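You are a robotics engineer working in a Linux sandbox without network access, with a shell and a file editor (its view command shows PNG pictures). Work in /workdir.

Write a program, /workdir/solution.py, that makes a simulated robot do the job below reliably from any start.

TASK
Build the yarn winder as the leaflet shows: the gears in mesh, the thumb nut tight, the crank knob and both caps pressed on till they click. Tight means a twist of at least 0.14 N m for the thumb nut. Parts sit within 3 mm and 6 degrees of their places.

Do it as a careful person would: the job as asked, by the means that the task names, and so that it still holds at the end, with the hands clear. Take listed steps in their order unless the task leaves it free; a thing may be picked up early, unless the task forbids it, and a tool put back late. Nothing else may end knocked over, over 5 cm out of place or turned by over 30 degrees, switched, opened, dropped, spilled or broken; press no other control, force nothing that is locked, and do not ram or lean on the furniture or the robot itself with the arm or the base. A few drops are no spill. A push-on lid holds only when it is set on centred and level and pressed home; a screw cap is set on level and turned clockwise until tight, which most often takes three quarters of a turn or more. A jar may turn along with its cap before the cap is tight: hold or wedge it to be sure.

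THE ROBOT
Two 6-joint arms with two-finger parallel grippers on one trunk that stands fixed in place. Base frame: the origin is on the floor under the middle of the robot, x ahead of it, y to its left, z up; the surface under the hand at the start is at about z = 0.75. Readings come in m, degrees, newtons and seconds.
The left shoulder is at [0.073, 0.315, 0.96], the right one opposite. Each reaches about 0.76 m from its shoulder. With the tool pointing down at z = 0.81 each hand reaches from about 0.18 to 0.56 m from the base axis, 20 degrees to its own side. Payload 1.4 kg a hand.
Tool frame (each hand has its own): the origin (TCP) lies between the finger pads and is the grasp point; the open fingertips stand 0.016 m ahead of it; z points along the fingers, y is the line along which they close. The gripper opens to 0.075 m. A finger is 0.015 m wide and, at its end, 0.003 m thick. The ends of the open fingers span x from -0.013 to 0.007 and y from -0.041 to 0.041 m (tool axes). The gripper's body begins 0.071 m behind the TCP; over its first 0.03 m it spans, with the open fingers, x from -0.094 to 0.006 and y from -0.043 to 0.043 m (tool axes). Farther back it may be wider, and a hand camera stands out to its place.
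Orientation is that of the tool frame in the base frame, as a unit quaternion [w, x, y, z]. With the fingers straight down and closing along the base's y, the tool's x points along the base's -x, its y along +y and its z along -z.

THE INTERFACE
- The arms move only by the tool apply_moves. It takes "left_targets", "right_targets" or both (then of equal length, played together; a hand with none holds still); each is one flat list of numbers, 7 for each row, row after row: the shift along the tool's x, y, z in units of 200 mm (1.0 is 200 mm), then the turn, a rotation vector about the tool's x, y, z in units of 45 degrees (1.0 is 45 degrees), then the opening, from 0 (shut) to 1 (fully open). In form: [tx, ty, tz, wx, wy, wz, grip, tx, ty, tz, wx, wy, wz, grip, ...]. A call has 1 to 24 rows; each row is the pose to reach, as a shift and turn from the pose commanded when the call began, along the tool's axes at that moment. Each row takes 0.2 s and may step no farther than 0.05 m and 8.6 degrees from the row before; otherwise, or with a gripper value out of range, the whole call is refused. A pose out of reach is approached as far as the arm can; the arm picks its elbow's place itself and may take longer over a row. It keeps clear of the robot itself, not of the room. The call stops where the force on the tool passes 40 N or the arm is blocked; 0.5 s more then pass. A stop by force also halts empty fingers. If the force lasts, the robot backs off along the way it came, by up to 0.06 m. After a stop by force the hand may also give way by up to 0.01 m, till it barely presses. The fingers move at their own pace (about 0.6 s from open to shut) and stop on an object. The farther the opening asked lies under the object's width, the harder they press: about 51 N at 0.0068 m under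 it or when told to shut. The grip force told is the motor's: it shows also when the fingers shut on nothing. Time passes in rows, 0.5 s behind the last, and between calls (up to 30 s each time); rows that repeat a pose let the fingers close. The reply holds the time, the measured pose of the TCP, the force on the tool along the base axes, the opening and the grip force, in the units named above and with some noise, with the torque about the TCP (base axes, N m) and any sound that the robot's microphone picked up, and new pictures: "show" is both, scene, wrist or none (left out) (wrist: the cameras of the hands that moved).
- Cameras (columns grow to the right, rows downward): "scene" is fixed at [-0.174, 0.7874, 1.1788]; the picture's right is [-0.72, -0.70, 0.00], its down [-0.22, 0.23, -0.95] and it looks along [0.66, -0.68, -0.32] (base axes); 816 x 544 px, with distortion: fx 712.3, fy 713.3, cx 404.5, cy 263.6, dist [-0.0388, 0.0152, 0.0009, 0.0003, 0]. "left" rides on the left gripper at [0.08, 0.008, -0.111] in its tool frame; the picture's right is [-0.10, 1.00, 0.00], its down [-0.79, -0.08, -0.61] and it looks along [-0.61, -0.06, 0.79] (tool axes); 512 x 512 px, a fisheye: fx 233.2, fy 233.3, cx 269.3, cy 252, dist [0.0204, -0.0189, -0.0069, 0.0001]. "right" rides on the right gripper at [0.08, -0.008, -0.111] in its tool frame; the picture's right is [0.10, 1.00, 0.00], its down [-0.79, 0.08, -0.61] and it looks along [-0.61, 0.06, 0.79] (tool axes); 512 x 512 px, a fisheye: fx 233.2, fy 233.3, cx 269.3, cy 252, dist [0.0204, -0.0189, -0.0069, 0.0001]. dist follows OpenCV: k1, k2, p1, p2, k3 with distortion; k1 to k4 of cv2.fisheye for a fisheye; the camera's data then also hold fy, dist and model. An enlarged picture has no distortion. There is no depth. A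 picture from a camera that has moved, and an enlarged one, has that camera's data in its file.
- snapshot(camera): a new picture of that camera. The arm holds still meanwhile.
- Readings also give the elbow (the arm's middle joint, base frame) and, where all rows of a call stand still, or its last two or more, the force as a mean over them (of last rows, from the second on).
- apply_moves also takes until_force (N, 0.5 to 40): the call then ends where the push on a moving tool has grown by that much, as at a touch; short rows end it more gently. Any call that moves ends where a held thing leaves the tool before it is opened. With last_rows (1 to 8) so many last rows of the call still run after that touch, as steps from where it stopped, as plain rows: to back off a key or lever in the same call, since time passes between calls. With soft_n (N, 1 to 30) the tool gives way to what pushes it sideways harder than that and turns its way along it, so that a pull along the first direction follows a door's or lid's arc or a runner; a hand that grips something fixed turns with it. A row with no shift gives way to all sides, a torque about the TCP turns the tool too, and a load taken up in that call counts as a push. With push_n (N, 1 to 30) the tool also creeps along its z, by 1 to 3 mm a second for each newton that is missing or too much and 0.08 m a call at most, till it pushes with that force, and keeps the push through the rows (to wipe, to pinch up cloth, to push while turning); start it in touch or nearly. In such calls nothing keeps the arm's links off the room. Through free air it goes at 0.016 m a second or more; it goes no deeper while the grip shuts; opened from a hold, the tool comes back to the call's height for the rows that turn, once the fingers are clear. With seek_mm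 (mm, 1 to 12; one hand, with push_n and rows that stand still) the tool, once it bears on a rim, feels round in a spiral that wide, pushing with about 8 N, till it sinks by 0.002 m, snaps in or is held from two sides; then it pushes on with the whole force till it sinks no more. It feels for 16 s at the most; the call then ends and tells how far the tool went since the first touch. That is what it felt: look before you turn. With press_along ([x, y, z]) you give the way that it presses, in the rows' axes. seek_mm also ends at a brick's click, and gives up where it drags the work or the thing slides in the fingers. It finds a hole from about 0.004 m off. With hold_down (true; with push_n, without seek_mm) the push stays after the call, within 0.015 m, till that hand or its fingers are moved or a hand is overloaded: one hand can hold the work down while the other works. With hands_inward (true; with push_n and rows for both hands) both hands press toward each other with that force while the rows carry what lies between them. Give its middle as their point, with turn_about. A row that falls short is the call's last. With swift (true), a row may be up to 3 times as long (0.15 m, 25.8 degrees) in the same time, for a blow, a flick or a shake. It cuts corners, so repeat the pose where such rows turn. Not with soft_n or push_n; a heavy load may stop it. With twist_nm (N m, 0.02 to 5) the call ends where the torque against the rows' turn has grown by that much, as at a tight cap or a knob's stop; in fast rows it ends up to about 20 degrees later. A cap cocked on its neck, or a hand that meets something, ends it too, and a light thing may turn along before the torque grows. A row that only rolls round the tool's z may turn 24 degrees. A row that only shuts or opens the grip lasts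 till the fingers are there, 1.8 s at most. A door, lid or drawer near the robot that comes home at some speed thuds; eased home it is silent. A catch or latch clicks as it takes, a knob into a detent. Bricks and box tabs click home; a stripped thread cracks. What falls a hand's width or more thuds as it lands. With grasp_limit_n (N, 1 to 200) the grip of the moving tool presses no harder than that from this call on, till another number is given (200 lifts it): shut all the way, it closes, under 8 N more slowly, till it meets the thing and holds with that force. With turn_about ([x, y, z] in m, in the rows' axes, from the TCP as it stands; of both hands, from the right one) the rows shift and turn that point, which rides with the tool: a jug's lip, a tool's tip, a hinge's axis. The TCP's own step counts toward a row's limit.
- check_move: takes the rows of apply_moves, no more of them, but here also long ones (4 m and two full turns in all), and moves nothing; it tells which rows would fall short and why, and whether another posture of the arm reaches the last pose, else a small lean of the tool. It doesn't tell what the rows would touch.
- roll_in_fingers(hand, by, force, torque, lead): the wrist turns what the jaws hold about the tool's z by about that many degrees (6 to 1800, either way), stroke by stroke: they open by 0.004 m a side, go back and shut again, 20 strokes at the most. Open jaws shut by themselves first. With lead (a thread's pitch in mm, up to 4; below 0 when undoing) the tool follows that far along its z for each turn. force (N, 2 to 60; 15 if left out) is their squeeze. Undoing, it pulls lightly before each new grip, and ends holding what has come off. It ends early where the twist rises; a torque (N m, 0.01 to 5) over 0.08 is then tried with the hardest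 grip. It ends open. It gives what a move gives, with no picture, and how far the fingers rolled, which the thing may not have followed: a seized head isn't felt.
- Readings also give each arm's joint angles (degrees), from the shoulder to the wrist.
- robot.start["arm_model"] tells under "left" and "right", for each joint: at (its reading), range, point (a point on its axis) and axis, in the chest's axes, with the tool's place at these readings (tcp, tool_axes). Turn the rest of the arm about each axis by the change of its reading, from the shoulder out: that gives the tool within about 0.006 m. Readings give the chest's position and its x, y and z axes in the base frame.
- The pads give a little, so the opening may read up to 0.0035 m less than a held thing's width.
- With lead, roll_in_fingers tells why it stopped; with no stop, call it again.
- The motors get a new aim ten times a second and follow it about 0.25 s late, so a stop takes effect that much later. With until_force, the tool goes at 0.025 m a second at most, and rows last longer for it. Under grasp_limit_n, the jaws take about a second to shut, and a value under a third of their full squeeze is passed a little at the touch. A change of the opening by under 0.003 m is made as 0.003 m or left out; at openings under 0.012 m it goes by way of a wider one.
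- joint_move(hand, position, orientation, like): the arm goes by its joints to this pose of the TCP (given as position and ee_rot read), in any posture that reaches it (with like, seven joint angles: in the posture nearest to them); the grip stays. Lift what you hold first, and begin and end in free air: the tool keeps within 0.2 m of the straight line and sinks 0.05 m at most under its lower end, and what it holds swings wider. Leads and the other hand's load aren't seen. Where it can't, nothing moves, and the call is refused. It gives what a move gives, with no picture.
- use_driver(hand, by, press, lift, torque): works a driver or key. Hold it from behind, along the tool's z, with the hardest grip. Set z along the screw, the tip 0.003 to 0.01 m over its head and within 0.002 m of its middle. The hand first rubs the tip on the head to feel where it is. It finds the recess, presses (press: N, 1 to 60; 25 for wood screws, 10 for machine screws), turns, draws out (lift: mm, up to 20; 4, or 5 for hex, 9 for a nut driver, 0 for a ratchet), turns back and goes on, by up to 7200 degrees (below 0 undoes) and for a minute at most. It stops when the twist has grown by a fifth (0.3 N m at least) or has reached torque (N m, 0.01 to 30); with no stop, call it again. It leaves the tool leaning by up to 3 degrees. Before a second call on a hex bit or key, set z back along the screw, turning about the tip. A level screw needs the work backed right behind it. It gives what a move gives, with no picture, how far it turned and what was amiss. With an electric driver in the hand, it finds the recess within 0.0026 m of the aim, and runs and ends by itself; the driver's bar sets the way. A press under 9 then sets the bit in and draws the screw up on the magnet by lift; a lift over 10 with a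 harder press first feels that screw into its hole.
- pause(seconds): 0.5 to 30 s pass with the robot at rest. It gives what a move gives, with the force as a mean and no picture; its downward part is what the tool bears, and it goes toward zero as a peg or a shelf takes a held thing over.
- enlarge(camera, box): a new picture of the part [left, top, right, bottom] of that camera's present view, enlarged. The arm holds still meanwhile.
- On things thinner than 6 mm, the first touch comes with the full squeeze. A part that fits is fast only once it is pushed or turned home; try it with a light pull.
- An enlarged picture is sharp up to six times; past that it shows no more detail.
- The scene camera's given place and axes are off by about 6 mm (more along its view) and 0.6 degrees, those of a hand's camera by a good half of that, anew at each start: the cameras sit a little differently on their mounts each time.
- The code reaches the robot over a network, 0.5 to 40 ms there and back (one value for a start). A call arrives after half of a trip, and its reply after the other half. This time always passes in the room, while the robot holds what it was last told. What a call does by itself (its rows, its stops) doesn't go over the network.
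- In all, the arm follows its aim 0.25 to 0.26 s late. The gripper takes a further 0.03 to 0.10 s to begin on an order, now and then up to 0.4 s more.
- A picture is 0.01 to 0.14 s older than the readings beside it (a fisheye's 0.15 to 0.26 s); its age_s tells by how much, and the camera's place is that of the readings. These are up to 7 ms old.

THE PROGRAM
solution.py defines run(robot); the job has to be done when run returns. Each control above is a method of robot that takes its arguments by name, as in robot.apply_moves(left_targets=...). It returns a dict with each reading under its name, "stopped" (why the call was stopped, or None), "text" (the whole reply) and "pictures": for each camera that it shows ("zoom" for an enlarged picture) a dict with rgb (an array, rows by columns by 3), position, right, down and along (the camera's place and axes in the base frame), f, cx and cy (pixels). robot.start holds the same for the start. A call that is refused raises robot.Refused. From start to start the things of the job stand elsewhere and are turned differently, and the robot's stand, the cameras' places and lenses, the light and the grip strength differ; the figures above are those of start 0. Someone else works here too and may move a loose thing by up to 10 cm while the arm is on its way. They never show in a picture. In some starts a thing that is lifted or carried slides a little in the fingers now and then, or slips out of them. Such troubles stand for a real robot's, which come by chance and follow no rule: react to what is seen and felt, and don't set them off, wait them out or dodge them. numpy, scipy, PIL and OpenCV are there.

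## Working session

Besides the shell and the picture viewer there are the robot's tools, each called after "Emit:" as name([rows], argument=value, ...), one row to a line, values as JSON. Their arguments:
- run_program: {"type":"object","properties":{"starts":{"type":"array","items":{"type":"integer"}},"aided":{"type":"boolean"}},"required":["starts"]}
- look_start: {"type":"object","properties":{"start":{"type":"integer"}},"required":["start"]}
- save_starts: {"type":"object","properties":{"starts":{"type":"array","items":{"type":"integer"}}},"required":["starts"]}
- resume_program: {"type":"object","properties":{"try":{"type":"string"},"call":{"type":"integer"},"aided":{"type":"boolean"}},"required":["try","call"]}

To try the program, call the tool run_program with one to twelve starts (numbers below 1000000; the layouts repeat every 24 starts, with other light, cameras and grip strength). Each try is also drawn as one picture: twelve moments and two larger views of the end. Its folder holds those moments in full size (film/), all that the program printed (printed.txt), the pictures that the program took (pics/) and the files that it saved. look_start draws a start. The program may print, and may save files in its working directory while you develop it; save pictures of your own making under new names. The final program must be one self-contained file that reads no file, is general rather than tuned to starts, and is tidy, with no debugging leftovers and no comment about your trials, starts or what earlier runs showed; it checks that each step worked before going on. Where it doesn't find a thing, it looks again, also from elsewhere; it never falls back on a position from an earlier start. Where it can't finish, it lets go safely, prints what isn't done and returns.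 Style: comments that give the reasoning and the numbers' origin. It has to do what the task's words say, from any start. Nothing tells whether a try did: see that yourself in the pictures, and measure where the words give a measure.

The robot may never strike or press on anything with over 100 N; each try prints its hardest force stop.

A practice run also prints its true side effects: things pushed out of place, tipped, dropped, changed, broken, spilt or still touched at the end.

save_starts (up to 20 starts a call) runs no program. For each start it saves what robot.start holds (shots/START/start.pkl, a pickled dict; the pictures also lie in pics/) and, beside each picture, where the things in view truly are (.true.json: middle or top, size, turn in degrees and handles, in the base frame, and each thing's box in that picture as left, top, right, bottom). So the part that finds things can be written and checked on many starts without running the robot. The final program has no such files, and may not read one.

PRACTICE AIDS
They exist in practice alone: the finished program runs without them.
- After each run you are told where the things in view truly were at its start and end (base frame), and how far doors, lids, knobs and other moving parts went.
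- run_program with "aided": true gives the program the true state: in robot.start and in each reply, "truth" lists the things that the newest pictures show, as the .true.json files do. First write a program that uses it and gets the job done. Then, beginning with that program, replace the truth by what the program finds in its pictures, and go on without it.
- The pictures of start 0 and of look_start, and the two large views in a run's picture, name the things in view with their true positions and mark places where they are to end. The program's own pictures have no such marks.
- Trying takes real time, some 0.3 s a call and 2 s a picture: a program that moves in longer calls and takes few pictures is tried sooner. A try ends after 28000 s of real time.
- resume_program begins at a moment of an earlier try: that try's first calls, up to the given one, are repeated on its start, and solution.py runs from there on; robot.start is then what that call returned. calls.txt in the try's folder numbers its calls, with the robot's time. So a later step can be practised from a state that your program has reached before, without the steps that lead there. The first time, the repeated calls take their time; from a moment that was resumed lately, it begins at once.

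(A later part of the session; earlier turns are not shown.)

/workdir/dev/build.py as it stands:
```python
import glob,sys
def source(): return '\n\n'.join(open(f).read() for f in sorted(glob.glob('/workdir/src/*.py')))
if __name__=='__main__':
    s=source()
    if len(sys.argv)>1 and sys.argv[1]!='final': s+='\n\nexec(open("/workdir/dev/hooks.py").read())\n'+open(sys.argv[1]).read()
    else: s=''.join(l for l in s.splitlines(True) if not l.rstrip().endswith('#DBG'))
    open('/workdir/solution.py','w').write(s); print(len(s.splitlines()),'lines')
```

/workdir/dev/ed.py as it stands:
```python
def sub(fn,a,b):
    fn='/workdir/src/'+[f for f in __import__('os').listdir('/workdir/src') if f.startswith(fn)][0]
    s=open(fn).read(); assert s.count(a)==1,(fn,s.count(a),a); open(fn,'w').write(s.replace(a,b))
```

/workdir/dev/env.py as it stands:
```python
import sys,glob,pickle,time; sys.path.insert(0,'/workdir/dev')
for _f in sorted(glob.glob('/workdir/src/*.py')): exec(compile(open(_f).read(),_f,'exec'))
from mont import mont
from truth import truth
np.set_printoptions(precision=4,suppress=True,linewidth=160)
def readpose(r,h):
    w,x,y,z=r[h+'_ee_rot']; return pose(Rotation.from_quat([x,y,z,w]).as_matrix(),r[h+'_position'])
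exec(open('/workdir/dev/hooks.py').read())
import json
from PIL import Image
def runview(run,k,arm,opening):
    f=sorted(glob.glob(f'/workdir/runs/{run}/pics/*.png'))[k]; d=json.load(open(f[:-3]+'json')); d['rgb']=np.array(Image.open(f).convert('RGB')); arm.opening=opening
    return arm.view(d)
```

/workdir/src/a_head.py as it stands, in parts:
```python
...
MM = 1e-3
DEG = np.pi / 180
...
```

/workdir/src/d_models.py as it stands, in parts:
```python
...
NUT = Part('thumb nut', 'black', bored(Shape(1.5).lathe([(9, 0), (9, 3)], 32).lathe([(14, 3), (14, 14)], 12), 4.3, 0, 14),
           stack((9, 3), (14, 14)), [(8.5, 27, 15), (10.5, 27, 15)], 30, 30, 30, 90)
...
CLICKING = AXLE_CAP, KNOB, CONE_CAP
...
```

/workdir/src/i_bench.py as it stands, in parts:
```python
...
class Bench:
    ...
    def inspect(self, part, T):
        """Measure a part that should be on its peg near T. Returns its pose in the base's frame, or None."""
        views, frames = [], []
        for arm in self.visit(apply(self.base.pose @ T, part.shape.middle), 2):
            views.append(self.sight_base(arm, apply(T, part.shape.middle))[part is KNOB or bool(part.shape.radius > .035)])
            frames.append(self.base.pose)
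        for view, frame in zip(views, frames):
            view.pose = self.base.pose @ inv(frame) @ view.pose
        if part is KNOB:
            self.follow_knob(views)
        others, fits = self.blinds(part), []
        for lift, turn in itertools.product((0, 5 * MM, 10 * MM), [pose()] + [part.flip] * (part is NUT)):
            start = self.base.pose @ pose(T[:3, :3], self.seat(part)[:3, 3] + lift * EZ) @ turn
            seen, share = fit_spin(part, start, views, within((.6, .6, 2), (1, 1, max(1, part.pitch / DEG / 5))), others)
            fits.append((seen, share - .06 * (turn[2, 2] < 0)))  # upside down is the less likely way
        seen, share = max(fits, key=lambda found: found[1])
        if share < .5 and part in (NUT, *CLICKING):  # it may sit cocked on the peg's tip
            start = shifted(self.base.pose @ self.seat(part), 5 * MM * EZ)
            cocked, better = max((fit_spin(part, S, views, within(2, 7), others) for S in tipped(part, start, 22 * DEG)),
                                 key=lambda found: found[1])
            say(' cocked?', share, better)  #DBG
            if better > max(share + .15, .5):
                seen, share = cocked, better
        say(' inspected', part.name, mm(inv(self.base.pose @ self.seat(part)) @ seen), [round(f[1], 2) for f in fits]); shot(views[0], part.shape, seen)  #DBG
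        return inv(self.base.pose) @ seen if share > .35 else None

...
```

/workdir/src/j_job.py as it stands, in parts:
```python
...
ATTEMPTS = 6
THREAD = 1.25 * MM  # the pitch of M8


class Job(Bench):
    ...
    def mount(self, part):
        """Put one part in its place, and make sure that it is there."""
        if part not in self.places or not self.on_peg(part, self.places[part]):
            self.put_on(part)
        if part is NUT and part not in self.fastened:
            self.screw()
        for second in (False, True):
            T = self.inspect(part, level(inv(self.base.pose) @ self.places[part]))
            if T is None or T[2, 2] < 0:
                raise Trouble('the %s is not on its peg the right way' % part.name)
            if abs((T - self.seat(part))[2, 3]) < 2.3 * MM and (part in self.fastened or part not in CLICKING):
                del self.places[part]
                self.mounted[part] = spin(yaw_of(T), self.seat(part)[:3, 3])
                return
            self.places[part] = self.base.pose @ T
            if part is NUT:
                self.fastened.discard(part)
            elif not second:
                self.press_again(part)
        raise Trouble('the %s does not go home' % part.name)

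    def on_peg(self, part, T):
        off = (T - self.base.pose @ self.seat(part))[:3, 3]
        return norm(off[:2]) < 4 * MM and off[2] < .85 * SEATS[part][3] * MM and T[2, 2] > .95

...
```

```bash
cd /workdir && cat src/g_arm.py src/h_plan.py; cat dev/go.sh dev/lg.sh dev/p1.py
```

```text
# ---------------------------------------------------------------- moving an arm

# Each joint is a spring between its aim and its reading, with dry friction. Both were measured
# by comparing aims, readings and the reported forces.
STIFFNESS = np.array([80, 80, 80, 10, 10, 10])            # N m per radian
FRICTION = np.array([.15, .35, .2, .35, .25, .2]) * DEG  # how far each joint trails its aim
SWING = np.array([.45, 0, 0, 0, -.4, .3]) * DEG  # takes up the play of the joints that a vertical move leaves idle


def clearances(balls, obstacles):
    """For each set of balls: the least gap to the table and to each obstacle, up to 30 mm."""
    centres, radii = balls[..., :3].astype(np.float32), balls[..., 3].astype(np.float32)
    low, high = (centres - radii[..., None]).min((0, 1)), (centres + radii[..., None]).max((0, 1))
    gaps = [(centres[..., 2] - radii).min(1) - FLOOR]
    for shape, T in obstacles:
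        corners = apply(T, shape.hull)
        if np.maximum(low - corners.max(0), corners.min(0) - high).max() < .03:
            X = apply(inv(T).astype(np.float32), centres)
            near = (abs(X - shape.middle) - (shape.high - shape.middle)).max(-1) - radii < .03
            gap = np.full(radii.shape, .03)
            gap[near] = shape.distance(X[near]) - radii[near]
            gaps.append(gap.min(1))
    return np.minimum(gaps, .03).T


def placed_balls(T, balls):
    X = apply(T, balls[:, :3])
    return np.concatenate([X, np.broadcast_to(balls[:, 3:], X.shape[:-1] + (1,))], -1)


def backed_off(tools, distance):
    """The tool raised in the plane of its fingers, so that they slide along what lies between them."""
    y = tools[..., :3, 1]
    return shifted(tools, np.asarray(distance)[..., None] * unit(EZ - y[..., 2:] * y))


def paced(aims, start, step=.035):
    """Evenly spaced poses along the aims, at most step metres and 6.5 degrees apart."""
    aims = np.concatenate([[start], aims])
    moves = untwist(inv(aims[:-1]) @ aims[1:])
    lengths = np.maximum(norm(moves[:, :3]) / step, norm(moves[:, 3:]) / (6.5 * DEG)) + 1e-6
    ends = np.cumsum(lengths)
    marks = np.linspace(0, ends[-1], int(ends[-1]) + 2)[1:]
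    return [blend(aims[k], aims[k + 1], 1 - (ends[k] - mark) / lengths[k]) for mark, k in zip(marks, np.searchsorted(ends, marks))]


class Arm:
    """One arm. read and aim are poses as the motors count them; all others are true poses."""

    def __init__(self, robot, name):
        self.robot, self.name, self.side = robot, name, 1 if name == 'left' else -1
        self.clicked = False
        self.note(robot.start)
        self.aim, self.grip = self.read, 1.
        told = View(robot.start['pictures'][name]).pose
        self.cal = Calibration(Chain(robot.start, name), inv(self.read) @ told)
        self.white = np.ones(3)
        self.part = self.hold = self.width = None  # what it holds, its pose in the tool's frame, its width there
        self.origin = None  # where the tool was when it took that
        self.astray = False
        self.miss = np.zeros(3)   # how far to the side its last free descent ended
        self.most_lag = 6.5 * DEG

    def note(self, reply):
        w, x, y, z = reply[self.name + '_ee_rot']
        self.read = pose(Rotation.from_quat([x, y, z, w]).as_matrix(), reply[self.name + '_position'])
        self.opening = reply[self.name + '_opening']
        self.clicked |= 'snap' in reply['text'] or 'click' in reply['text']
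        self.reply = reply

    @property
    def angles(self):
        return self.cal.chain.solve(self.read)

    @property
    def tool(self):
        return self.cal.tool(self.angles)

    @property
    def held(self):
        return self.tool @ self.hold

    def motors(self, T):
        return self.cal.chain.tool(self.cal.solve(T)[0])

    def balls(self, angles, opening):
        """Balls that fill the hand and the forearm at each set of joint angles."""
        places, axes = self.cal.joints(angles)
        wrist = places[:, 4:5] + axes[:, 4:5] * np.array([0, .03, .055])[:, None]
        forearm = places[:, 3:4] + (places[:, 2:3] - places[:, 3:4]) * np.linspace(0, 1, 7)[:, None]
        links = np.concatenate([wrist, forearm], 1)
        return np.concatenate([placed_balls(self.cal.tool(angles), hand_balls(opening)),
                               np.dstack([links, np.full(links.shape[:2], .045)])], 1)

    def play(self, aims):
        """Send the aims as rows. A row that fell short would end the call, so each is kept within reach."""
        aims = self.cal.chain.tool(self.cal.chain.nearest(np.array(aims), .7 * DEG, 8 * DEG))
        for first in range(0, len(aims), 24):
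            chunk = aims[first:first + 24]
            rows = np.c_[untwist(inv(self.aim) @ chunk) / np.repeat([.2, 45 * DEG], 3), np.full(len(chunk), self.grip)]
            self.note(self.robot.apply_moves(**{self.name + '_targets': rows.ravel().tolist()}))
            watch(self, chunk)  #DBG
            # Where a call ends early, the commanded pose stays about where the tool is.
            stopped = self.reply['stopped'] or 'out of reach' in self.reply['text'] and 'out of reach'
            self.aim, self.astray = (self.read, True) if stopped else (chunk[-1], self.astray)
            if self.part and (self.opening < self.width / 2 or 'left the tool' in (stopped or '')):
                part, self.part = self.part, None
                raise Trouble('the %s has slipped out' % part.name)
            if stopped:
                self.most_lag = max(.85 * self.most_lag, 4 * DEG)
                raise Trouble('the %s arm stopped (%s)' % (self.name, stopped))

    def follow(self, aims, step=.02, rest=1):
        """Go through the aims in rows of at most step metres and 7 degrees, then rest a few rows."""
        self.play(paced(aims, self.aim, step) + [aims[-1]] * rest)

    def rejoin(self):
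        """After a stop the commanded pose is known only roughly; a move by the joints sets it anew."""
        x, y, z, w = Rotation.from_matrix(self.aim[:3, :3]).as_quat()
        self.note(self.robot.joint_move(hand=self.name, position=self.aim[:3, 3].tolist(), orientation=[w, x, y, z],
                                        like=self.reply[self.name + '_joint angles']))
        self.astray = False

    def glide(self, T, **options):
        """A short straight move. Friction stops each joint a little early, so the aim goes that much further."""
        goal = self.cal.solve(T)[0]
        lead = FRICTION * np.clip((goal - self.angles) / (.08 * DEG), -1, 1)
        self.follow([self.cal.chain.tool(goal + lead)], **options)

    def descend(self, T, height, point=None, force=0., step=.012):
        """Come straight down on T from that height. Each joint arrives from the same side every
        time, so friction and play leave the same error every time, and a second try can allow for it."""
        top, over, end = self.cal.solve(backed_off(T, [height, height - 3 * MM, 0]))[0]
        lead = FRICTION * np.where(SWING, np.sign(SWING), np.sign(end - over))
        aims = self.cal.chain.tool(np.array([top - lead - SWING, over + lead, end + lead]))
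        rows = paced(aims[:1], self.aim, step) + [aims[0]] + paced(aims[1:], aims[0], .004) + [aims[2]]
        if force:
            rows += paced([self.cal.chain.tool(end + lead + self.load(end, point, force))], aims[2], .003)
        self.play(rows + rows[-1:])
        if not force:
            self.miss = (self.tool - T)[:3, 3] * FLAT

    def allowing(self, T):
        """Where to aim for a pose just below the last one. About 0.7 of a miss comes again there."""
        return shifted(T, -.7 * self.miss)

    def arrive(self, T, within, height=12 * MM):
        goal = self.allowing(T)
        for _ in range(4):
            self.descend(goal, height)
            off = (self.tool - T)[:3, 3]
            if norm(off) < within:
                break
            goal = shifted(goal, -.8 * off.clip(-3 * MM, 3 * MM))
        return norm(off)

    def load(self, angles, point, force):
        """How far the aim has to lead each joint for the tool to press straight down through point."""
        places, axes = self.cal.joints(angles)
        return -force * np.cross(axes, point - places)[:, 2] / STIFFNESS

    def give(self, point):
        """How far the point yields upward for each newton."""
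        return self.load(self.angles, point, 1) ** 2 @ STIFFNESS

    def firmest(self, point):
        """The hardest lasting push through the point. With a joint that trails its aim by 8 degrees or
        more, the arm may count as blocked, and that ends the call."""
        return self.most_lag / abs(self.load(self.angles, point, 1)).max()

    def press(self, tools, point, force):
        """Go through one pose or several, pressing down with that force."""
        angles = self.cal.solve(np.reshape(tools, (-1, 4, 4)))[0]
        self.follow([self.cal.chain.tool(a + self.load(a, point, force)) for a in angles], .008, rest=2)

    def pulse(self, T, point, force):
        """Press down hard and ease off again in one call; a call that ends under load counts as blocked.
        Returns False without pressing if a joint's spring would be wound up by over 20 degrees."""
        angles = self.cal.solve(T)[0]
        load = self.load(angles, point, 1)
        peak, (low, high) = angles + force * load, self.cal.chain.limits.T
        if abs(force * load).max() > 20 * DEG or (peak < low).any() or (peak > high).any():
            return False
        forces = np.r_[np.linspace(3, force, 10), force, force, force, np.linspace(force, 3, 9), 3, 3]
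        self.play(self.cal.chain.tool(angles + np.outer(forces, load)))
        return True

    def set_grip(self, opening):
        self.grip = float(np.clip(opening / GRIP_MAX, 0, 1))
        self.play([self.aim] * 4)

    def view(self, picture):
        """The camera's pose is taken from the arm's last reading. The one told with the picture
        strays from that by up to 2 mm, and the arm's moves go by the readings."""
        view = View(picture)
        view.angles, view.pose, view.white = self.angles, self.cal.camera(self.angles), self.white
        view.own = [(shape, inv(self.cal.eye)) for shape in (PALM, fingers(self.opening))]
        return view

    def snapshot(self):
        self.wide = self.view(self.robot.snapshot(camera=self.name)['pictures'][self.name])
        return self.wide

    def enlarge(self, points):
        """An enlarged picture that takes in the points, if they are in the camera's field."""
        u = self.wide.pixel(apply(inv(self.tool @ self.cal.eye), points))
        middle, half = (u.min(0) + u.max(0)) / 2, np.clip(np.ptp(u, axis=0).max() / 2 + 6, 43, 130)
        box = np.clip(middle, half, 511 - half) + half * np.array([[-1], [1]])
        return self.view(self.robot.enlarge(camera=self.name, box=[int(v) for v in box.ravel()])['pictures']['zoom'])

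    def measure_eye(self):
        """Find where the camera sits relative to the fingers, from a picture of them."""
        view = self.enlarge(apply(self.tool, np.array([(0, -40, 16), (0, 40, 16), (0, 0, -40)]) * MM))
        view.own = []
        guess = self.cal.mount @ twist(self.cal.x[18:])
        T, _ = Model(fingers(self.opening, 2), 'black').fit(view.pose @ inv(guess), [view], within(2, .25), frame=view.pose)
        self.cal.eye = inv(T) @ view.pose

    def travel(self, goal, obstacles):
        """Go up, across and down to a pose in free air. The way is kept as low as the obstacles
        allow, so that a part which slips out does not fall far."""
        def vertical(T, top):
            rises = np.linspace(0, top - T[2, 3], int((top - T[2, 3]) / .015) + 2)
            return self.cal.chain.nearest(shifted(self.motors(T), np.outer(rises, EZ)), 1 * DEG, 14 * DEG)

        ways = []
        for extra in np.arange(0, .25, .02):
            top = max(self.tool[2, 3], goal[2, 3]) + extra
            up, down = vertical(self.tool, top), vertical(goal, top)[::-1]
            count = int(abs(up[-1] - down[0]) @ [.6, .6, .5, .3, .25, .13] / .015) + 2
            across = np.linspace(up[-1], down[0], count)
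            for _ in range(6):  # swing out where the camera would pass too close to the shoulder
                room = self.cal.chain.room(across)
                if room.min() < min(room[0], room[-1], 15 * MM) - 1 * MM:
                    across += np.outer(np.sin(np.linspace(0, np.pi, count)), [0, 1, -1, 0, 0, 0]) * 6 * DEG
            way = np.r_[up, across, down]
            more = (placed_balls(self.cal.tool(way) @ self.hold, self.part.balls) if self.part
                    else self.balls(way, self.grip * GRIP_MAX))
            gaps = clearances(np.concatenate([self.balls(way, self.opening), more], 1), obstacles).min(1)
            if gaps.min() > min(gaps[0] - 2 * MM, gaps[-1] - 2 * MM, 6 * MM):
                ways.append((((1 - gaps / .025).clip(0) ** 2).sum() + 25 * extra, extra, way))
                if ways[-1][0] < 25 * (extra + .02):
                    break
        if not ways:
            raise Trouble('no clear way for the %s arm' % self.name)
        self.play(paced(self.cal.chain.tool(min(ways, key=lambda way: way[:2])[2]), self.aim) + [self.motors(goal)] * 2)
# ---------------------------------------------------------------- choosing how to hold a part

JAW_ROOM = 8 * MM   # how much wider than a part the fingers open around it
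HOVER = 35 * MM     # how far above a grasp the hand stops to look
SLANT = .6          # the cost of letting a part go while it leans by 10 degrees
REGRASP = 2.5       # the cost of setting a part down and taking it again, as much as one cramped pose


def pose_costs(arm, tools, opening, obstacles, rise, lenient=False):
    """How awkward each pose of the tool is; infinite if it is out of reach or touches something.
    The pose that lies higher by rise has to be in reach as well. A part sits in the fingers a
    few degrees off the plan, so a lenient check may use up the margins that the plan has left."""
    costs = np.full(tools.shape[:-2], np.inf)
    chain, flat, tools = arm.cal.chain, costs.reshape(-1), tools.reshape(-1, 4, 4)
    index = np.flatnonzero((tools[:, 2, 2] < .3) & (abs(tools[:, 2, 1]) < .72) & (chain.slack(chain.solve(tools)) > -12 * DEG))
    if len(index):
        angles, slack = arm.cal.solve(tools[index])
        slack = np.minimum(slack, arm.cal.solve(shifted(tools[index], rise * EZ))[1]) + 2 * DEG * lenient
        index, angles, slack = (a[slack > 1 * DEG] for a in (index, angles, slack))
    if len(index):
        balls = arm.balls(angles, opening)
        balls[:, 2 * len(FINGER_BALLS):, 3] -= 2.5 * MM * lenient
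        gaps = clearances(balls, obstacles)
        cost = (2 * (1 - slack / (14 * DEG)).clip(0) ** 2 + 2 * ((1 - gaps / (8 * MM)).clip(0) ** 2).sum(1)
                + 2 * (1 + tools[index, 2, 2]) + 2 * abs(tools[index, 2, 1]) + .1 * (angles[:, 4:] ** 2).sum(1))
        flat[index] = np.where(gaps.min(1) > .3 * MM, cost, np.inf)
    return costs


class Stop:
    """A pose in which a part may rest, with the cost of every hold there by arm, grip, lean and heading.
    The part may be set down turned about its axis by each of its spins, for which tolls tells the extra
    cost, and leaning by each of the slants."""

    def __init__(self, part, T, arms, obstacles, tolls=0., rise=HOVER, slants=(0,)):
        self.part, self.pose, self.obstacles, self.rise, self.slants = part, T, obstacles, rise, slants
        self.tolls = tolls + 0 * part.spins
        self.to_go = 0.  # the cost of the rest of the way from here
        self.costs = np.array([[pose_costs(arm, T @ holds, width + JAW_ROOM, obstacles, rise)
                                for holds, width in zip(part.holds, part.widths)] for arm in arms])

    def putting(self):
        """For every hold, the cost of setting the part down here and going on from there."""
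        costs = np.min([np.roll(self.costs, -k, 3) + toll for k, toll in enumerate(self.tolls)], 0)
        costs = np.pad(costs, ((0, 0), (0, 0), (2, 2), (0, 0)), constant_values=np.inf)
        return np.min([np.roll(costs, k, 2)[:, :, 2:-2] + SLANT * abs(k) for k in self.slants], 0) + self.to_go

    def offer(self, arm):
        """The cost of setting the part down here by the hold that an arm really has, and its pose for that."""
        slants = np.array(self.slants)[:, None]
        tipped = pose(p=PAD) @ pose(about(EY, slants * 10 * DEG)) @ pose(p=-PAD)
        upright = self.pose @ spin(self.part.spins)
        poses = upright @ inv(arm.hold) @ tipped @ arm.hold
        lift = apply(upright, self.part.bulk.hull)[..., 2].min(-1) - apply(poses, self.part.bulk.hull)[..., 2].min(-1)
        poses = shifted(poses, lift[..., None] * EZ)
        costs = pose_costs(arm, poses @ inv(arm.hold), arm.width + JAW_ROOM, self.obstacles, self.rise, True)
        costs += self.tolls + SLANT * abs(slants)
        return costs.min(), poses.reshape(-1, 4, 4)[costs.argmin()]


def own_costs(part):
    """For every hold, the cost of being shallow, and of the hand coming close to the part but at its pads."""
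    costs = []
    for holds, width, shy in zip(part.holds, part.widths, part.shy):
        balls = placed_balls(holds.reshape(-1, 4, 4), hand_balls(width + JAW_ROOM))
        gaps = clearances(balls, [(part.bulk, pose())])[:, 1].reshape(holds.shape[:2])
        costs.append(np.where(gaps > .7 * MM, 3 * (1 - gaps / (3.5 * MM)).clip(0) ** 2 + 1.5 * (shy > 0), np.inf))
    return np.array(costs)


def free_spots(part, fixtures, obstacles):
    """A few roomy, level spots across the near side of the table. The table surely reaches from one
    board to the other, so they lie within the outline round all the fixtures."""
    points = grid((.2, .6), (-.55, .55), .01, 0).reshape(-1, 3)
    outline = cv2.convexHull(np.float32([apply(f.pose, f.bulk.corners[0])[:, :2] for f in fixtures]).reshape(-1, 2))
    points[:, 2] = ground(points, fixtures)
    even = np.ptp(ground(points[:, None] + circle(part.shape.radius + 4 * MM, 0, 16), fixtures), axis=1) == 0
    points = points[even & [cv2.pointPolygonTest(outline, (x, y), True) > .01 for x, y, _ in points]]
    room = np.min([shape.distance(apply(inv(T), points + 8 * MM * EZ)) for shape, T in obstacles if shape is not BOARD_BULK], 0)
    room -= part.shape.radius
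    points, room = points[room > 8 * MM], room[room > 8 * MM]
    worth = np.minimum(room, .05) - .4 * norm(points[:, :2] - np.array([(.38, y) for y in (.26, .1, 0, -.1, -.26)])[:, None])
    return points[np.unique(worth.argmax(1))] if len(points) else []


def spare_stops(part, arms, fixtures, obstacles):
    """Every way to set a part down on a free spot. On its side it may roll, which costs extra."""
    return [Stop(part, resting(part, turn, spot), arms, obstacles, .7 * (turn[2, 2] < .5), slants=part.slants)
            for spot in free_spots(part, fixtures, obstacles) for turn in part.rests]


def route(part, start, seat, find_spares):
    """The cost of the whole way to the seat for every first hold, and the stops that may be used."""
    own, stops = own_costs(part), [seat]
    holding = own + seat.putting()
    if (start.costs + holding).min() > 2 * REGRASP:
        stops += find_spares()
        for _ in range(3):
            for stop in stops[1:]:
                stop.to_go = REGRASP + (stop.costs + holding).min()
            holding = own + np.min([stop.putting() for stop in stops], 0)
    return start.costs + holding, stops
#!/bin/bash
# go.sh [RUN/jobN.pkl] : build the dev program, resuming or not
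cd /workdir; python3 dev/build.py dev/p1.py >/dev/null
if [ -n "$1" ]; then sed -i "s|^RESUME=.*|RESUME='$1'; STRICT=${2:-True}|" solution.py; else sed -i "s|^RESUME=.*|RESUME=None|" solution.py; fi; grep '^RESUME' solution.py
#!/bin/bash
# lg.sh RUN [from-pattern] [lines]: condensed log
grep -v '^      \|^  nut' /workdir/runs/$1/log.txt | sed 's/np.float64(\([0-9.]*\))/\1/g; s/  */ /g; s/\[ /[/g; s/ \]/]/g' | awk -v p="${2:-.}" '$0~p{f=1} f' | head -${3:-60} | cut -c1-${4:-130}
STRICT=False; ATTEMPTS=5
RESUME=os.path.exists('/workdir/dev/resume.txt') and open('/workdir/dev/resume.txt').read().strip()
def run(robot):
    import traceback
    if RESUME: job=resume(robot,RESUME); robot=job.robot
    else: robot=Tap(robot); job=Job(robot)
    out=sys.stdout; sys.stdout=open('log.txt','w',buffering=1); err=''
    try:
        job.build(); job.withdraw()
    except Exception: err=traceback.format_exc()[-500:]; print(err); checkpoint(job,'crash')
    sys.stdout=out; finish()
    import resource; print(''.join(l[6:] for l in open('log.txt') if l.startswith('While'))[-600:]+err+'END',len(job.mounted),robot.n,round(robot.time),round(time.time()-robot.t0),round(time.process_time()),resource.getrusage(0).ru_maxrss>>10)
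```

```bash
cd /workdir && export OMP_NUM_THREADS=1 && cat dev/ed.py && cat > t.py <<'E'
exec(open('dev/ed.py').read())
sub('j',"if T is None or T[2, 2] < 0:","if T is None or T[2, 2] < UPRIGHT:")
sub('j',"* MM and T[2, 2] > .95","* MM and T[2, 2] > UPRIGHT")
sub('j',"THREAD = 1.25 * MM  # the pitch of M8\n","THREAD = 1.25 * MM  # the pitch of M8\nUPRIGHT = np.cos(8 * DEG)  # a part that leans further is not threaded on its peg\n")
sub('i',"if share < .5 and part in (NUT, *CLICKING):","if share < .5 and part in (NUT, *CLICKING) and part not in self.fastened:")
E
python3 t.py; cat dev/tcap.py dev/tfind.py; dev/lg.sh 045_start38 'grasp winding cone' 30; echo; dev/lg.sh 045_start40 'grasp axle cap' 40
```

```text
def sub(fn,a,b):
    fn='/workdir/src/'+[f for f in __import__('os').listdir('/workdir/src') if f.startswith(fn)][0]
    s=open(fn).read(); assert s.count(a)==1,(fn,s.count(a),a); open(fn,'w').write(s.replace(a,b))
exec(open('/workdir/dev/replay.py').read())
from multiprocessing import Pool
cv2.setNumThreads(1)
def one(r):
    n=int(r.split('start')[1]); fs=glob.glob(f'runs/{r}/job*.pkl'); job=load(min(fs,key=lambda f:int(f.split('job')[1][:-4]))); tr=truth(n%24)
    Z=sorted(glob.glob(f'runs/{r}/pics/*zoom.png'))[:75]; out=[]
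    for p in (AXLE_CAP,NUT):
        T=job.places[p]; c=apply(T,p.shape.middle); V=[]
        for f in Z:
            v=told(job,f); X=apply(inv(v.pose),c[None]); u=v.pixel(X)[0]
            if X[0,2]>0 and abs(u/v.rgb.shape[0]-.5).max()<.12 and X[0,2]<.4: V.append(v)
        if len(V)<3: out.append('?'); continue
        S,q=recognise(p,np.r_[c[:2],.764],V[:3],job.fixtures,job.blinds(p))
        out.append(f"{p.name} {np.arccos(T[2,2].clip(-1,1))/DEG:.0f}->{np.arccos(S[2,2].clip(-1,1))/DEG:.0f}/{tr[p.name]['tilt']} q{q:.2f}")
    print(r,out,flush=True)
if __name__=='__main__':
    with Pool(2) as P: P.map(one,'040_start12 040_start15 041_start15 041_start19 041_start20 043_start26 043_start27 043_start28 043_start29 043_start30 043_start32 041_start22 041_start23 040_start9 040_start10 043_start41'.split(),1)
exec(open('/workdir/dev/env.py').read())
from multiprocessing import Pool
cv2.setNumThreads(1)
def look(n): return load(glob.glob(f'/workdir/runs/02[45]_start{n}/look.pkl')[0])
args=sys.argv[1:]; names=[a for a in args if not a.isdigit()]; ns=[int(a) for a in args if a.isdigit()] or [0,1,2,4,5,6,9,10,11,15,17,22,23]
if len(ns)>3: say=lambda *a:None
def one(n):
    job,Z,d,L=look(n); t0=time.time(); G=gauge(job,d); views=list(job.stations)
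    B=job.fixtures[2].pose
    H=max((B@spin(a)@pose(p=(.04,.095,0)) for a in(0,np.pi)),key=lambda T:Model(HOLDER,'beech').agreement(T,views))
    taken=[(LEAFLET,L),(HOLDER_BULK,H)]; fx=[(f.bulk,f.pose) for f in job.fixtures[:1]]
    for p,x in((TALL,-.03),(LOW,.03)): taken.append((p.bulk,H@pose(p=(x,0,.011))))
    plan=Plan(views,job.fixtures,taken+fx); out=[]
    for p in (LARGE,MEDIUM,SMALL,CONE,PLATE,NUT,AXLE_CAP,CONE_CAP,KNOB):
        t=d.get(p.name); sp=list(plan.spots(p,taken)); c=apply(G,t['centre'])
        rank=np.argmin([norm((s-c)[:2]) for s in sp]); es=norm((sp[rank]-c)[:2])*1e3
        if names and not any(a in p.name for a in names): taken.append((p.bulk,pose(p=c-p.shape.middle))); continue
        t1=time.time(); T,q=recognise(p,sp[rank] if es<25 else c,Z[p.name],job.fixtures,taken+fx); taken.append((p.bulk,T))
        e=norm((apply(T,p.shape.middle)-c+[0,0,.001]))*1e3; tl=np.arccos(T[2,2])/DEG
        ey=wrap(yaw_of(T)-(t['yaw']+30*(p in(SMALL,PLATE)))*DEG,p.period)/DEG if p.period and t['tilt']<15 else 0
        bad=e>3 or abs(tl-t['tilt'])>5 or q<.5 or rank or es>10 or abs(ey)>8
        if bad: out.append(f"{p.name[:6]} {q:.2f}"+(f" [r{rank} s{es:.0f} e{e:.1f} tilt {tl:.0f}/{t['tilt']} y{ey:.0f}]" if bad else ''))
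    for p in (TALL,LOW):
        T=H@HOLDER_SLOTS[p]; oth=[o for o in taken if o[0] is not p.bulk]; S=p.model.fit(T,Z[p.name],within((1.5,1.5,1),1.5),oth)[0]
        out.append(f"{p.name[:4]} {fit_each(p.model,S,Z[p.name],oth)[1]:.2f} {mm(inv(T)@S).round(1)}")
    print(n,round(time.time()-t0),'; '.join(out),flush=True)
if __name__=='__main__':
    with Pool(2) as P: P.map(one,ns,1)
grasp winding cone right 1 90.0 3.49
 lies [0.79 0.08 0.07 0.12 0.18 -0.03] 0.89
 gripped [0.68 0.19 -0.42] 33.6 35.0
 held [0.78 -0.12 0.59 -0.01 0.15 -0.17] 0.87
 held [0.08 0.06 -0.45 -0.01 -0.1 -0.07] 0.95
 gear large gear [0. 0. 0. 0. 0. -3.33] 0.0
 gear medium gear [0. 0. 0. 0. -0. -6.] 0.0
 gear small gear [0. 0. 0. -0. 0. -10.] 0.0
 base [1.82 1.58 0.49] [0. 0.01 0.03] 0.3
While fitting the winding cone: the base is not where it was.
 set down [0.6 -0.39 0.04 -0.14 -0.03 -0.4]
 fixture [(array([0.09, 2.02, -0.13]), 0.74), (array([0.08, 2.03, -0.13]), 0.74)]
 fixture [(array([-0.35, -0.18, 0.03]), 0.76), (array([-0.4 , -0.18, 0.04]), 0.76)]
 fixture [(array([-0.53, -0.1 , 0.12]), 0.74), (array([-0.56, -0.08, 0.07]), 0.74)]
 base [-1.58 1.09 1.04] [-0.14 -0.09 0.03] 0.77
 gear large gear [0.03 -0. 0.12 0.01 0.07 -0.16] 0.83
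 gear medium gear [-0.09 0.04 -0.07 -0.01 -0. -0.01] 0.83
 gear small gear [-0. 0. -0. 0. 0. -10.] 0.0
 base [2.34 0.52 -0.45] [-0.04 0.03 0.17] 0.68
 inspected winding cone [-0.01 0.01 -0.24 0.01 0.06 0.] [0.0, 0.0, 0.0]
found tall yarn guide 0.84 
found short yarn guide 0.78 
found winding cone 0.73 
found cone cap 0.78 
grasp winding cone right 0 80.0 1.26
 lies [-0.36 -0.1 -1.24 -0.06 0.45 -0.] 0.95
 gripped [-0.11 -0.47 -0.43] 36.1 37.5
 held [-1. 0. 0.14 0.12 0.33 -0.67] 0.94
 held [-0.05 0.06 0.1 0.01 -0.04 -0.06] 0.94
 base [-0.68 -1.95 -2.04] [0. -0.02 -0.67] 0.73

grasp axle cap left 1 -30.0 4.5
 lies [-1.91 1.03 0.1 0. -0.03 0.] 0.94
 gripped [-0.25 -0.14 0.29] 16.7 18.0
 flipped? 0.84 0.79
 held [0.24 -0.02 0.73 0.01 -0.06 0.] 0.84
 flipped? 0.82 0.75
 held [-0.33 -0. 0.41 0.04 -0.52 0.02] 0.82
 base [1.28 0.75 0.83] [-0.02 0.05 0.29] 0.78
 peck along/side/z [0.34 2.72 -1.72] [0. 3.] 2.5 
 peck along/side/z [0.08 0.69 -8.16] [-0.23 -0.09] 2.5 
 lower 0.0 3.5 [0.04 0.07 -1.82 0.02 -0.18 0.14] 
 pulse 8 [-0.21 -0.38 -1.45 -0.15 -0.07 -0.15] 
 pulse 12 [-0.51 -0.41 -1.64 -0.17 -0.05 -0.08] 
 pulse 16 [-0.31 -0.12 -2.55 0.01 -0.08 -0.15] heard: snap
 lower 0.0 0 [0.14 -0.79 -1.34 -0.2 -0.4 -0.14] 
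While fitting the axle cap: no clear way for the left arm.
While withdrawing the left hand: no clear way for the left arm.
 fixture [(array([0.84, 1.26, -0.09]), 0.73), (array([0.92, 1.29, -0.1]), 0.73)]
 fixture [(array([-0.04, -0.18, -0.03]), 0.77), (array([-0.04, -0.17, -0.04]), 0.77)]
 fixture [(array([0.61, 0.14, 0.12]), 0.61), (array([0.57, 0.17, 0.05]), 0.61)]
 base [-0.29 0.09 -0.63] [0.14 -0.04 -0.] 0.71
 base [-0.04 0.06 0.38] [0.07 0.03 -0.07] 0.77
 inspected axle cap [0.09 0.12 0.7 -0.13 0.06 -0.01] [0.53, 0.75, 0.4]
found tall yarn guide 0.8 
found short yarn guide 0.83 
found winding cone 0.95 
found yarn plate 0.61 
found cone cap 0.87 
found crank knob 0.7 
 base [-0.34 -0.12 -0.59] [0.13 -0.01 0.13] 0.73
 base [0.36 0.32 0.45] [0.06 0.05 -0.08] 0.77
 inspected axle cap [0.09 0.13 0.66 -0.09 0.08 -0.02] [0.5, 0.75, 0.42]
[checkpoint 747 axle cap 1474 s]
 base [0.51 0.15 0.54] [-0.02 -0.07 0.16] 0.76
 base [-0.03 -0.7 0.52] [0.02 -0.05 -0.11] 0.77
 inspected large gear [0.14 0.03 0.05 -0.21 0.12 75.02] [0.86, 0.85, 0.8]
grasp crank knob left 0 70.0 2.95
 lies [-1.5 -0.32 0.3 0.45 0.15 0.06] 0.88
 gripped [-0.06 -0.51 -1.5] 18.5 20.0
 held [0.3 0.02 0.78 0.15 0.26 -0.41] 0.91
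```

```bash
cd /workdir && export OMP_NUM_THREADS=1 && nproc && dev/go.sh && (timeout 550 python3 dev/tfind.py 2>&1 | cut -c1-260)
```

```text
1
RESUME=None
0 35 windin 0.88 [r0 s14 e1.0 tilt 94/94 y0]; tall 0.82 [-0.3  0.5 -0.6  0.3  0.  -0. ]; shor 0.70 [-0.3  1.  -0.7  0.6 -0.3 -0.8]
1 37 tall 0.81 [-0.2  0.1 -0.6 -0.1  0.1 -0.3]; shor 0.74 [ 0.2  0.1 -0.3 -0.2 -0.1 -0.1]
4 32 windin 0.64 [r0 s7 e4.5 tilt 94/94 y0]; yarn p 0.78 [r0 s3 e3.3 tilt 10/10 y0]; tall 0.85 [ 0.5  0.7 -0.8  0.1 -0.3 -0.6]; shor 0.78 [-0.   0.9 -1.2 -0.   0.1 -0.4]
2 40 windin 0.88 [r0 s12 e1.6 tilt 0/0 y0]; thumb  0.48 [r0 s2 e2.0 tilt 0/0 y8]; tall 0.64 [-0.5  0.5 -0.   1.   0.4  0.1]; shor 0.74 [-0.3  0.7 -0.7  0.6  0.  -0.2]
5 37 large  0.73 [r0 s2 e4.2 tilt 0/0 y0]; small  0.74 [r0 s2 e3.9 tilt 0/0 y1]; tall 0.74 [ 0.2  0.4  0.3  0.3 -0.1 -0. ]; shor 0.77 [ 0.4  0.8 -1.2 -0.1  0.2 -0.2]
6 36 tall 0.78 [ 0.3 -0.1 -0.  -0.  -0.1 -0.1]; shor 0.75 [ 0.6  0.3  0.   0.4 -0.4 -0.1]
9 35 windin 0.68 [r0 s10 e1.6 tilt 94/94 y0]; tall 0.75 [-0.3  0.1 -0.6  0.2  0.1 -0.1]; shor 0.70 [-0.2 -0.3 -0.5  0.1  0.  -0.4]
10 38 tall 0.79 [-0.2 -0.1 -0.9 -0.  -0.1 -0.1]; shor 0.79 [ 0.4  0.3 -1.1 -0.  -0.  -0.4]
11 37 windin 0.88 [r0 s11 e1.7 tilt 94/94 y0]; thumb  0.54 [r1 s4 e1.1 tilt 0/0 y-1]; axle c 0.87 [r1 s1 e2.1 tilt 0/0 y0]; tall 0.81 [ 0.2  0.4  0.1  0.3 -0.3 -0.2]; shor 0.74 [-0.6  0.3  0.3  0.2 -0.2 -0.1]
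15 38 tall 0.78 [ 0.4 -0.3 -0.3 -0.  -0.   0.1]; shor 0.73 [ 0.8 -0.2 -0.7 -0.1 -0.3 -0.1]
17 36 axle c 0.78 [r0 s1 e4.7 tilt 90/90 y0]; tall 0.83 [ 0.2  0.1 -0.7 -0.2 -0.3 -0. ]; shor 0.77 [ 0.8  0.3 -0.8 -0.1 -0.2 -0.2]
22 37 thumb  0.69 [r0 s2 e3.0 tilt 0/0 y-5]; tall 0.61 [ 0.5 -0.4 -0.3  0.  -0.5 -0.2]; shor 0.70 [-0.6 -0.7 -0.5  0.1  0.  -0.4]
23 35 tall 0.83 [ 0.3 -0.6  0.2  0.8 -0.2  0.1]; shor 0.82 [-0.1 -0.2 -0.7  0.1 -0.1 -0.4]
```

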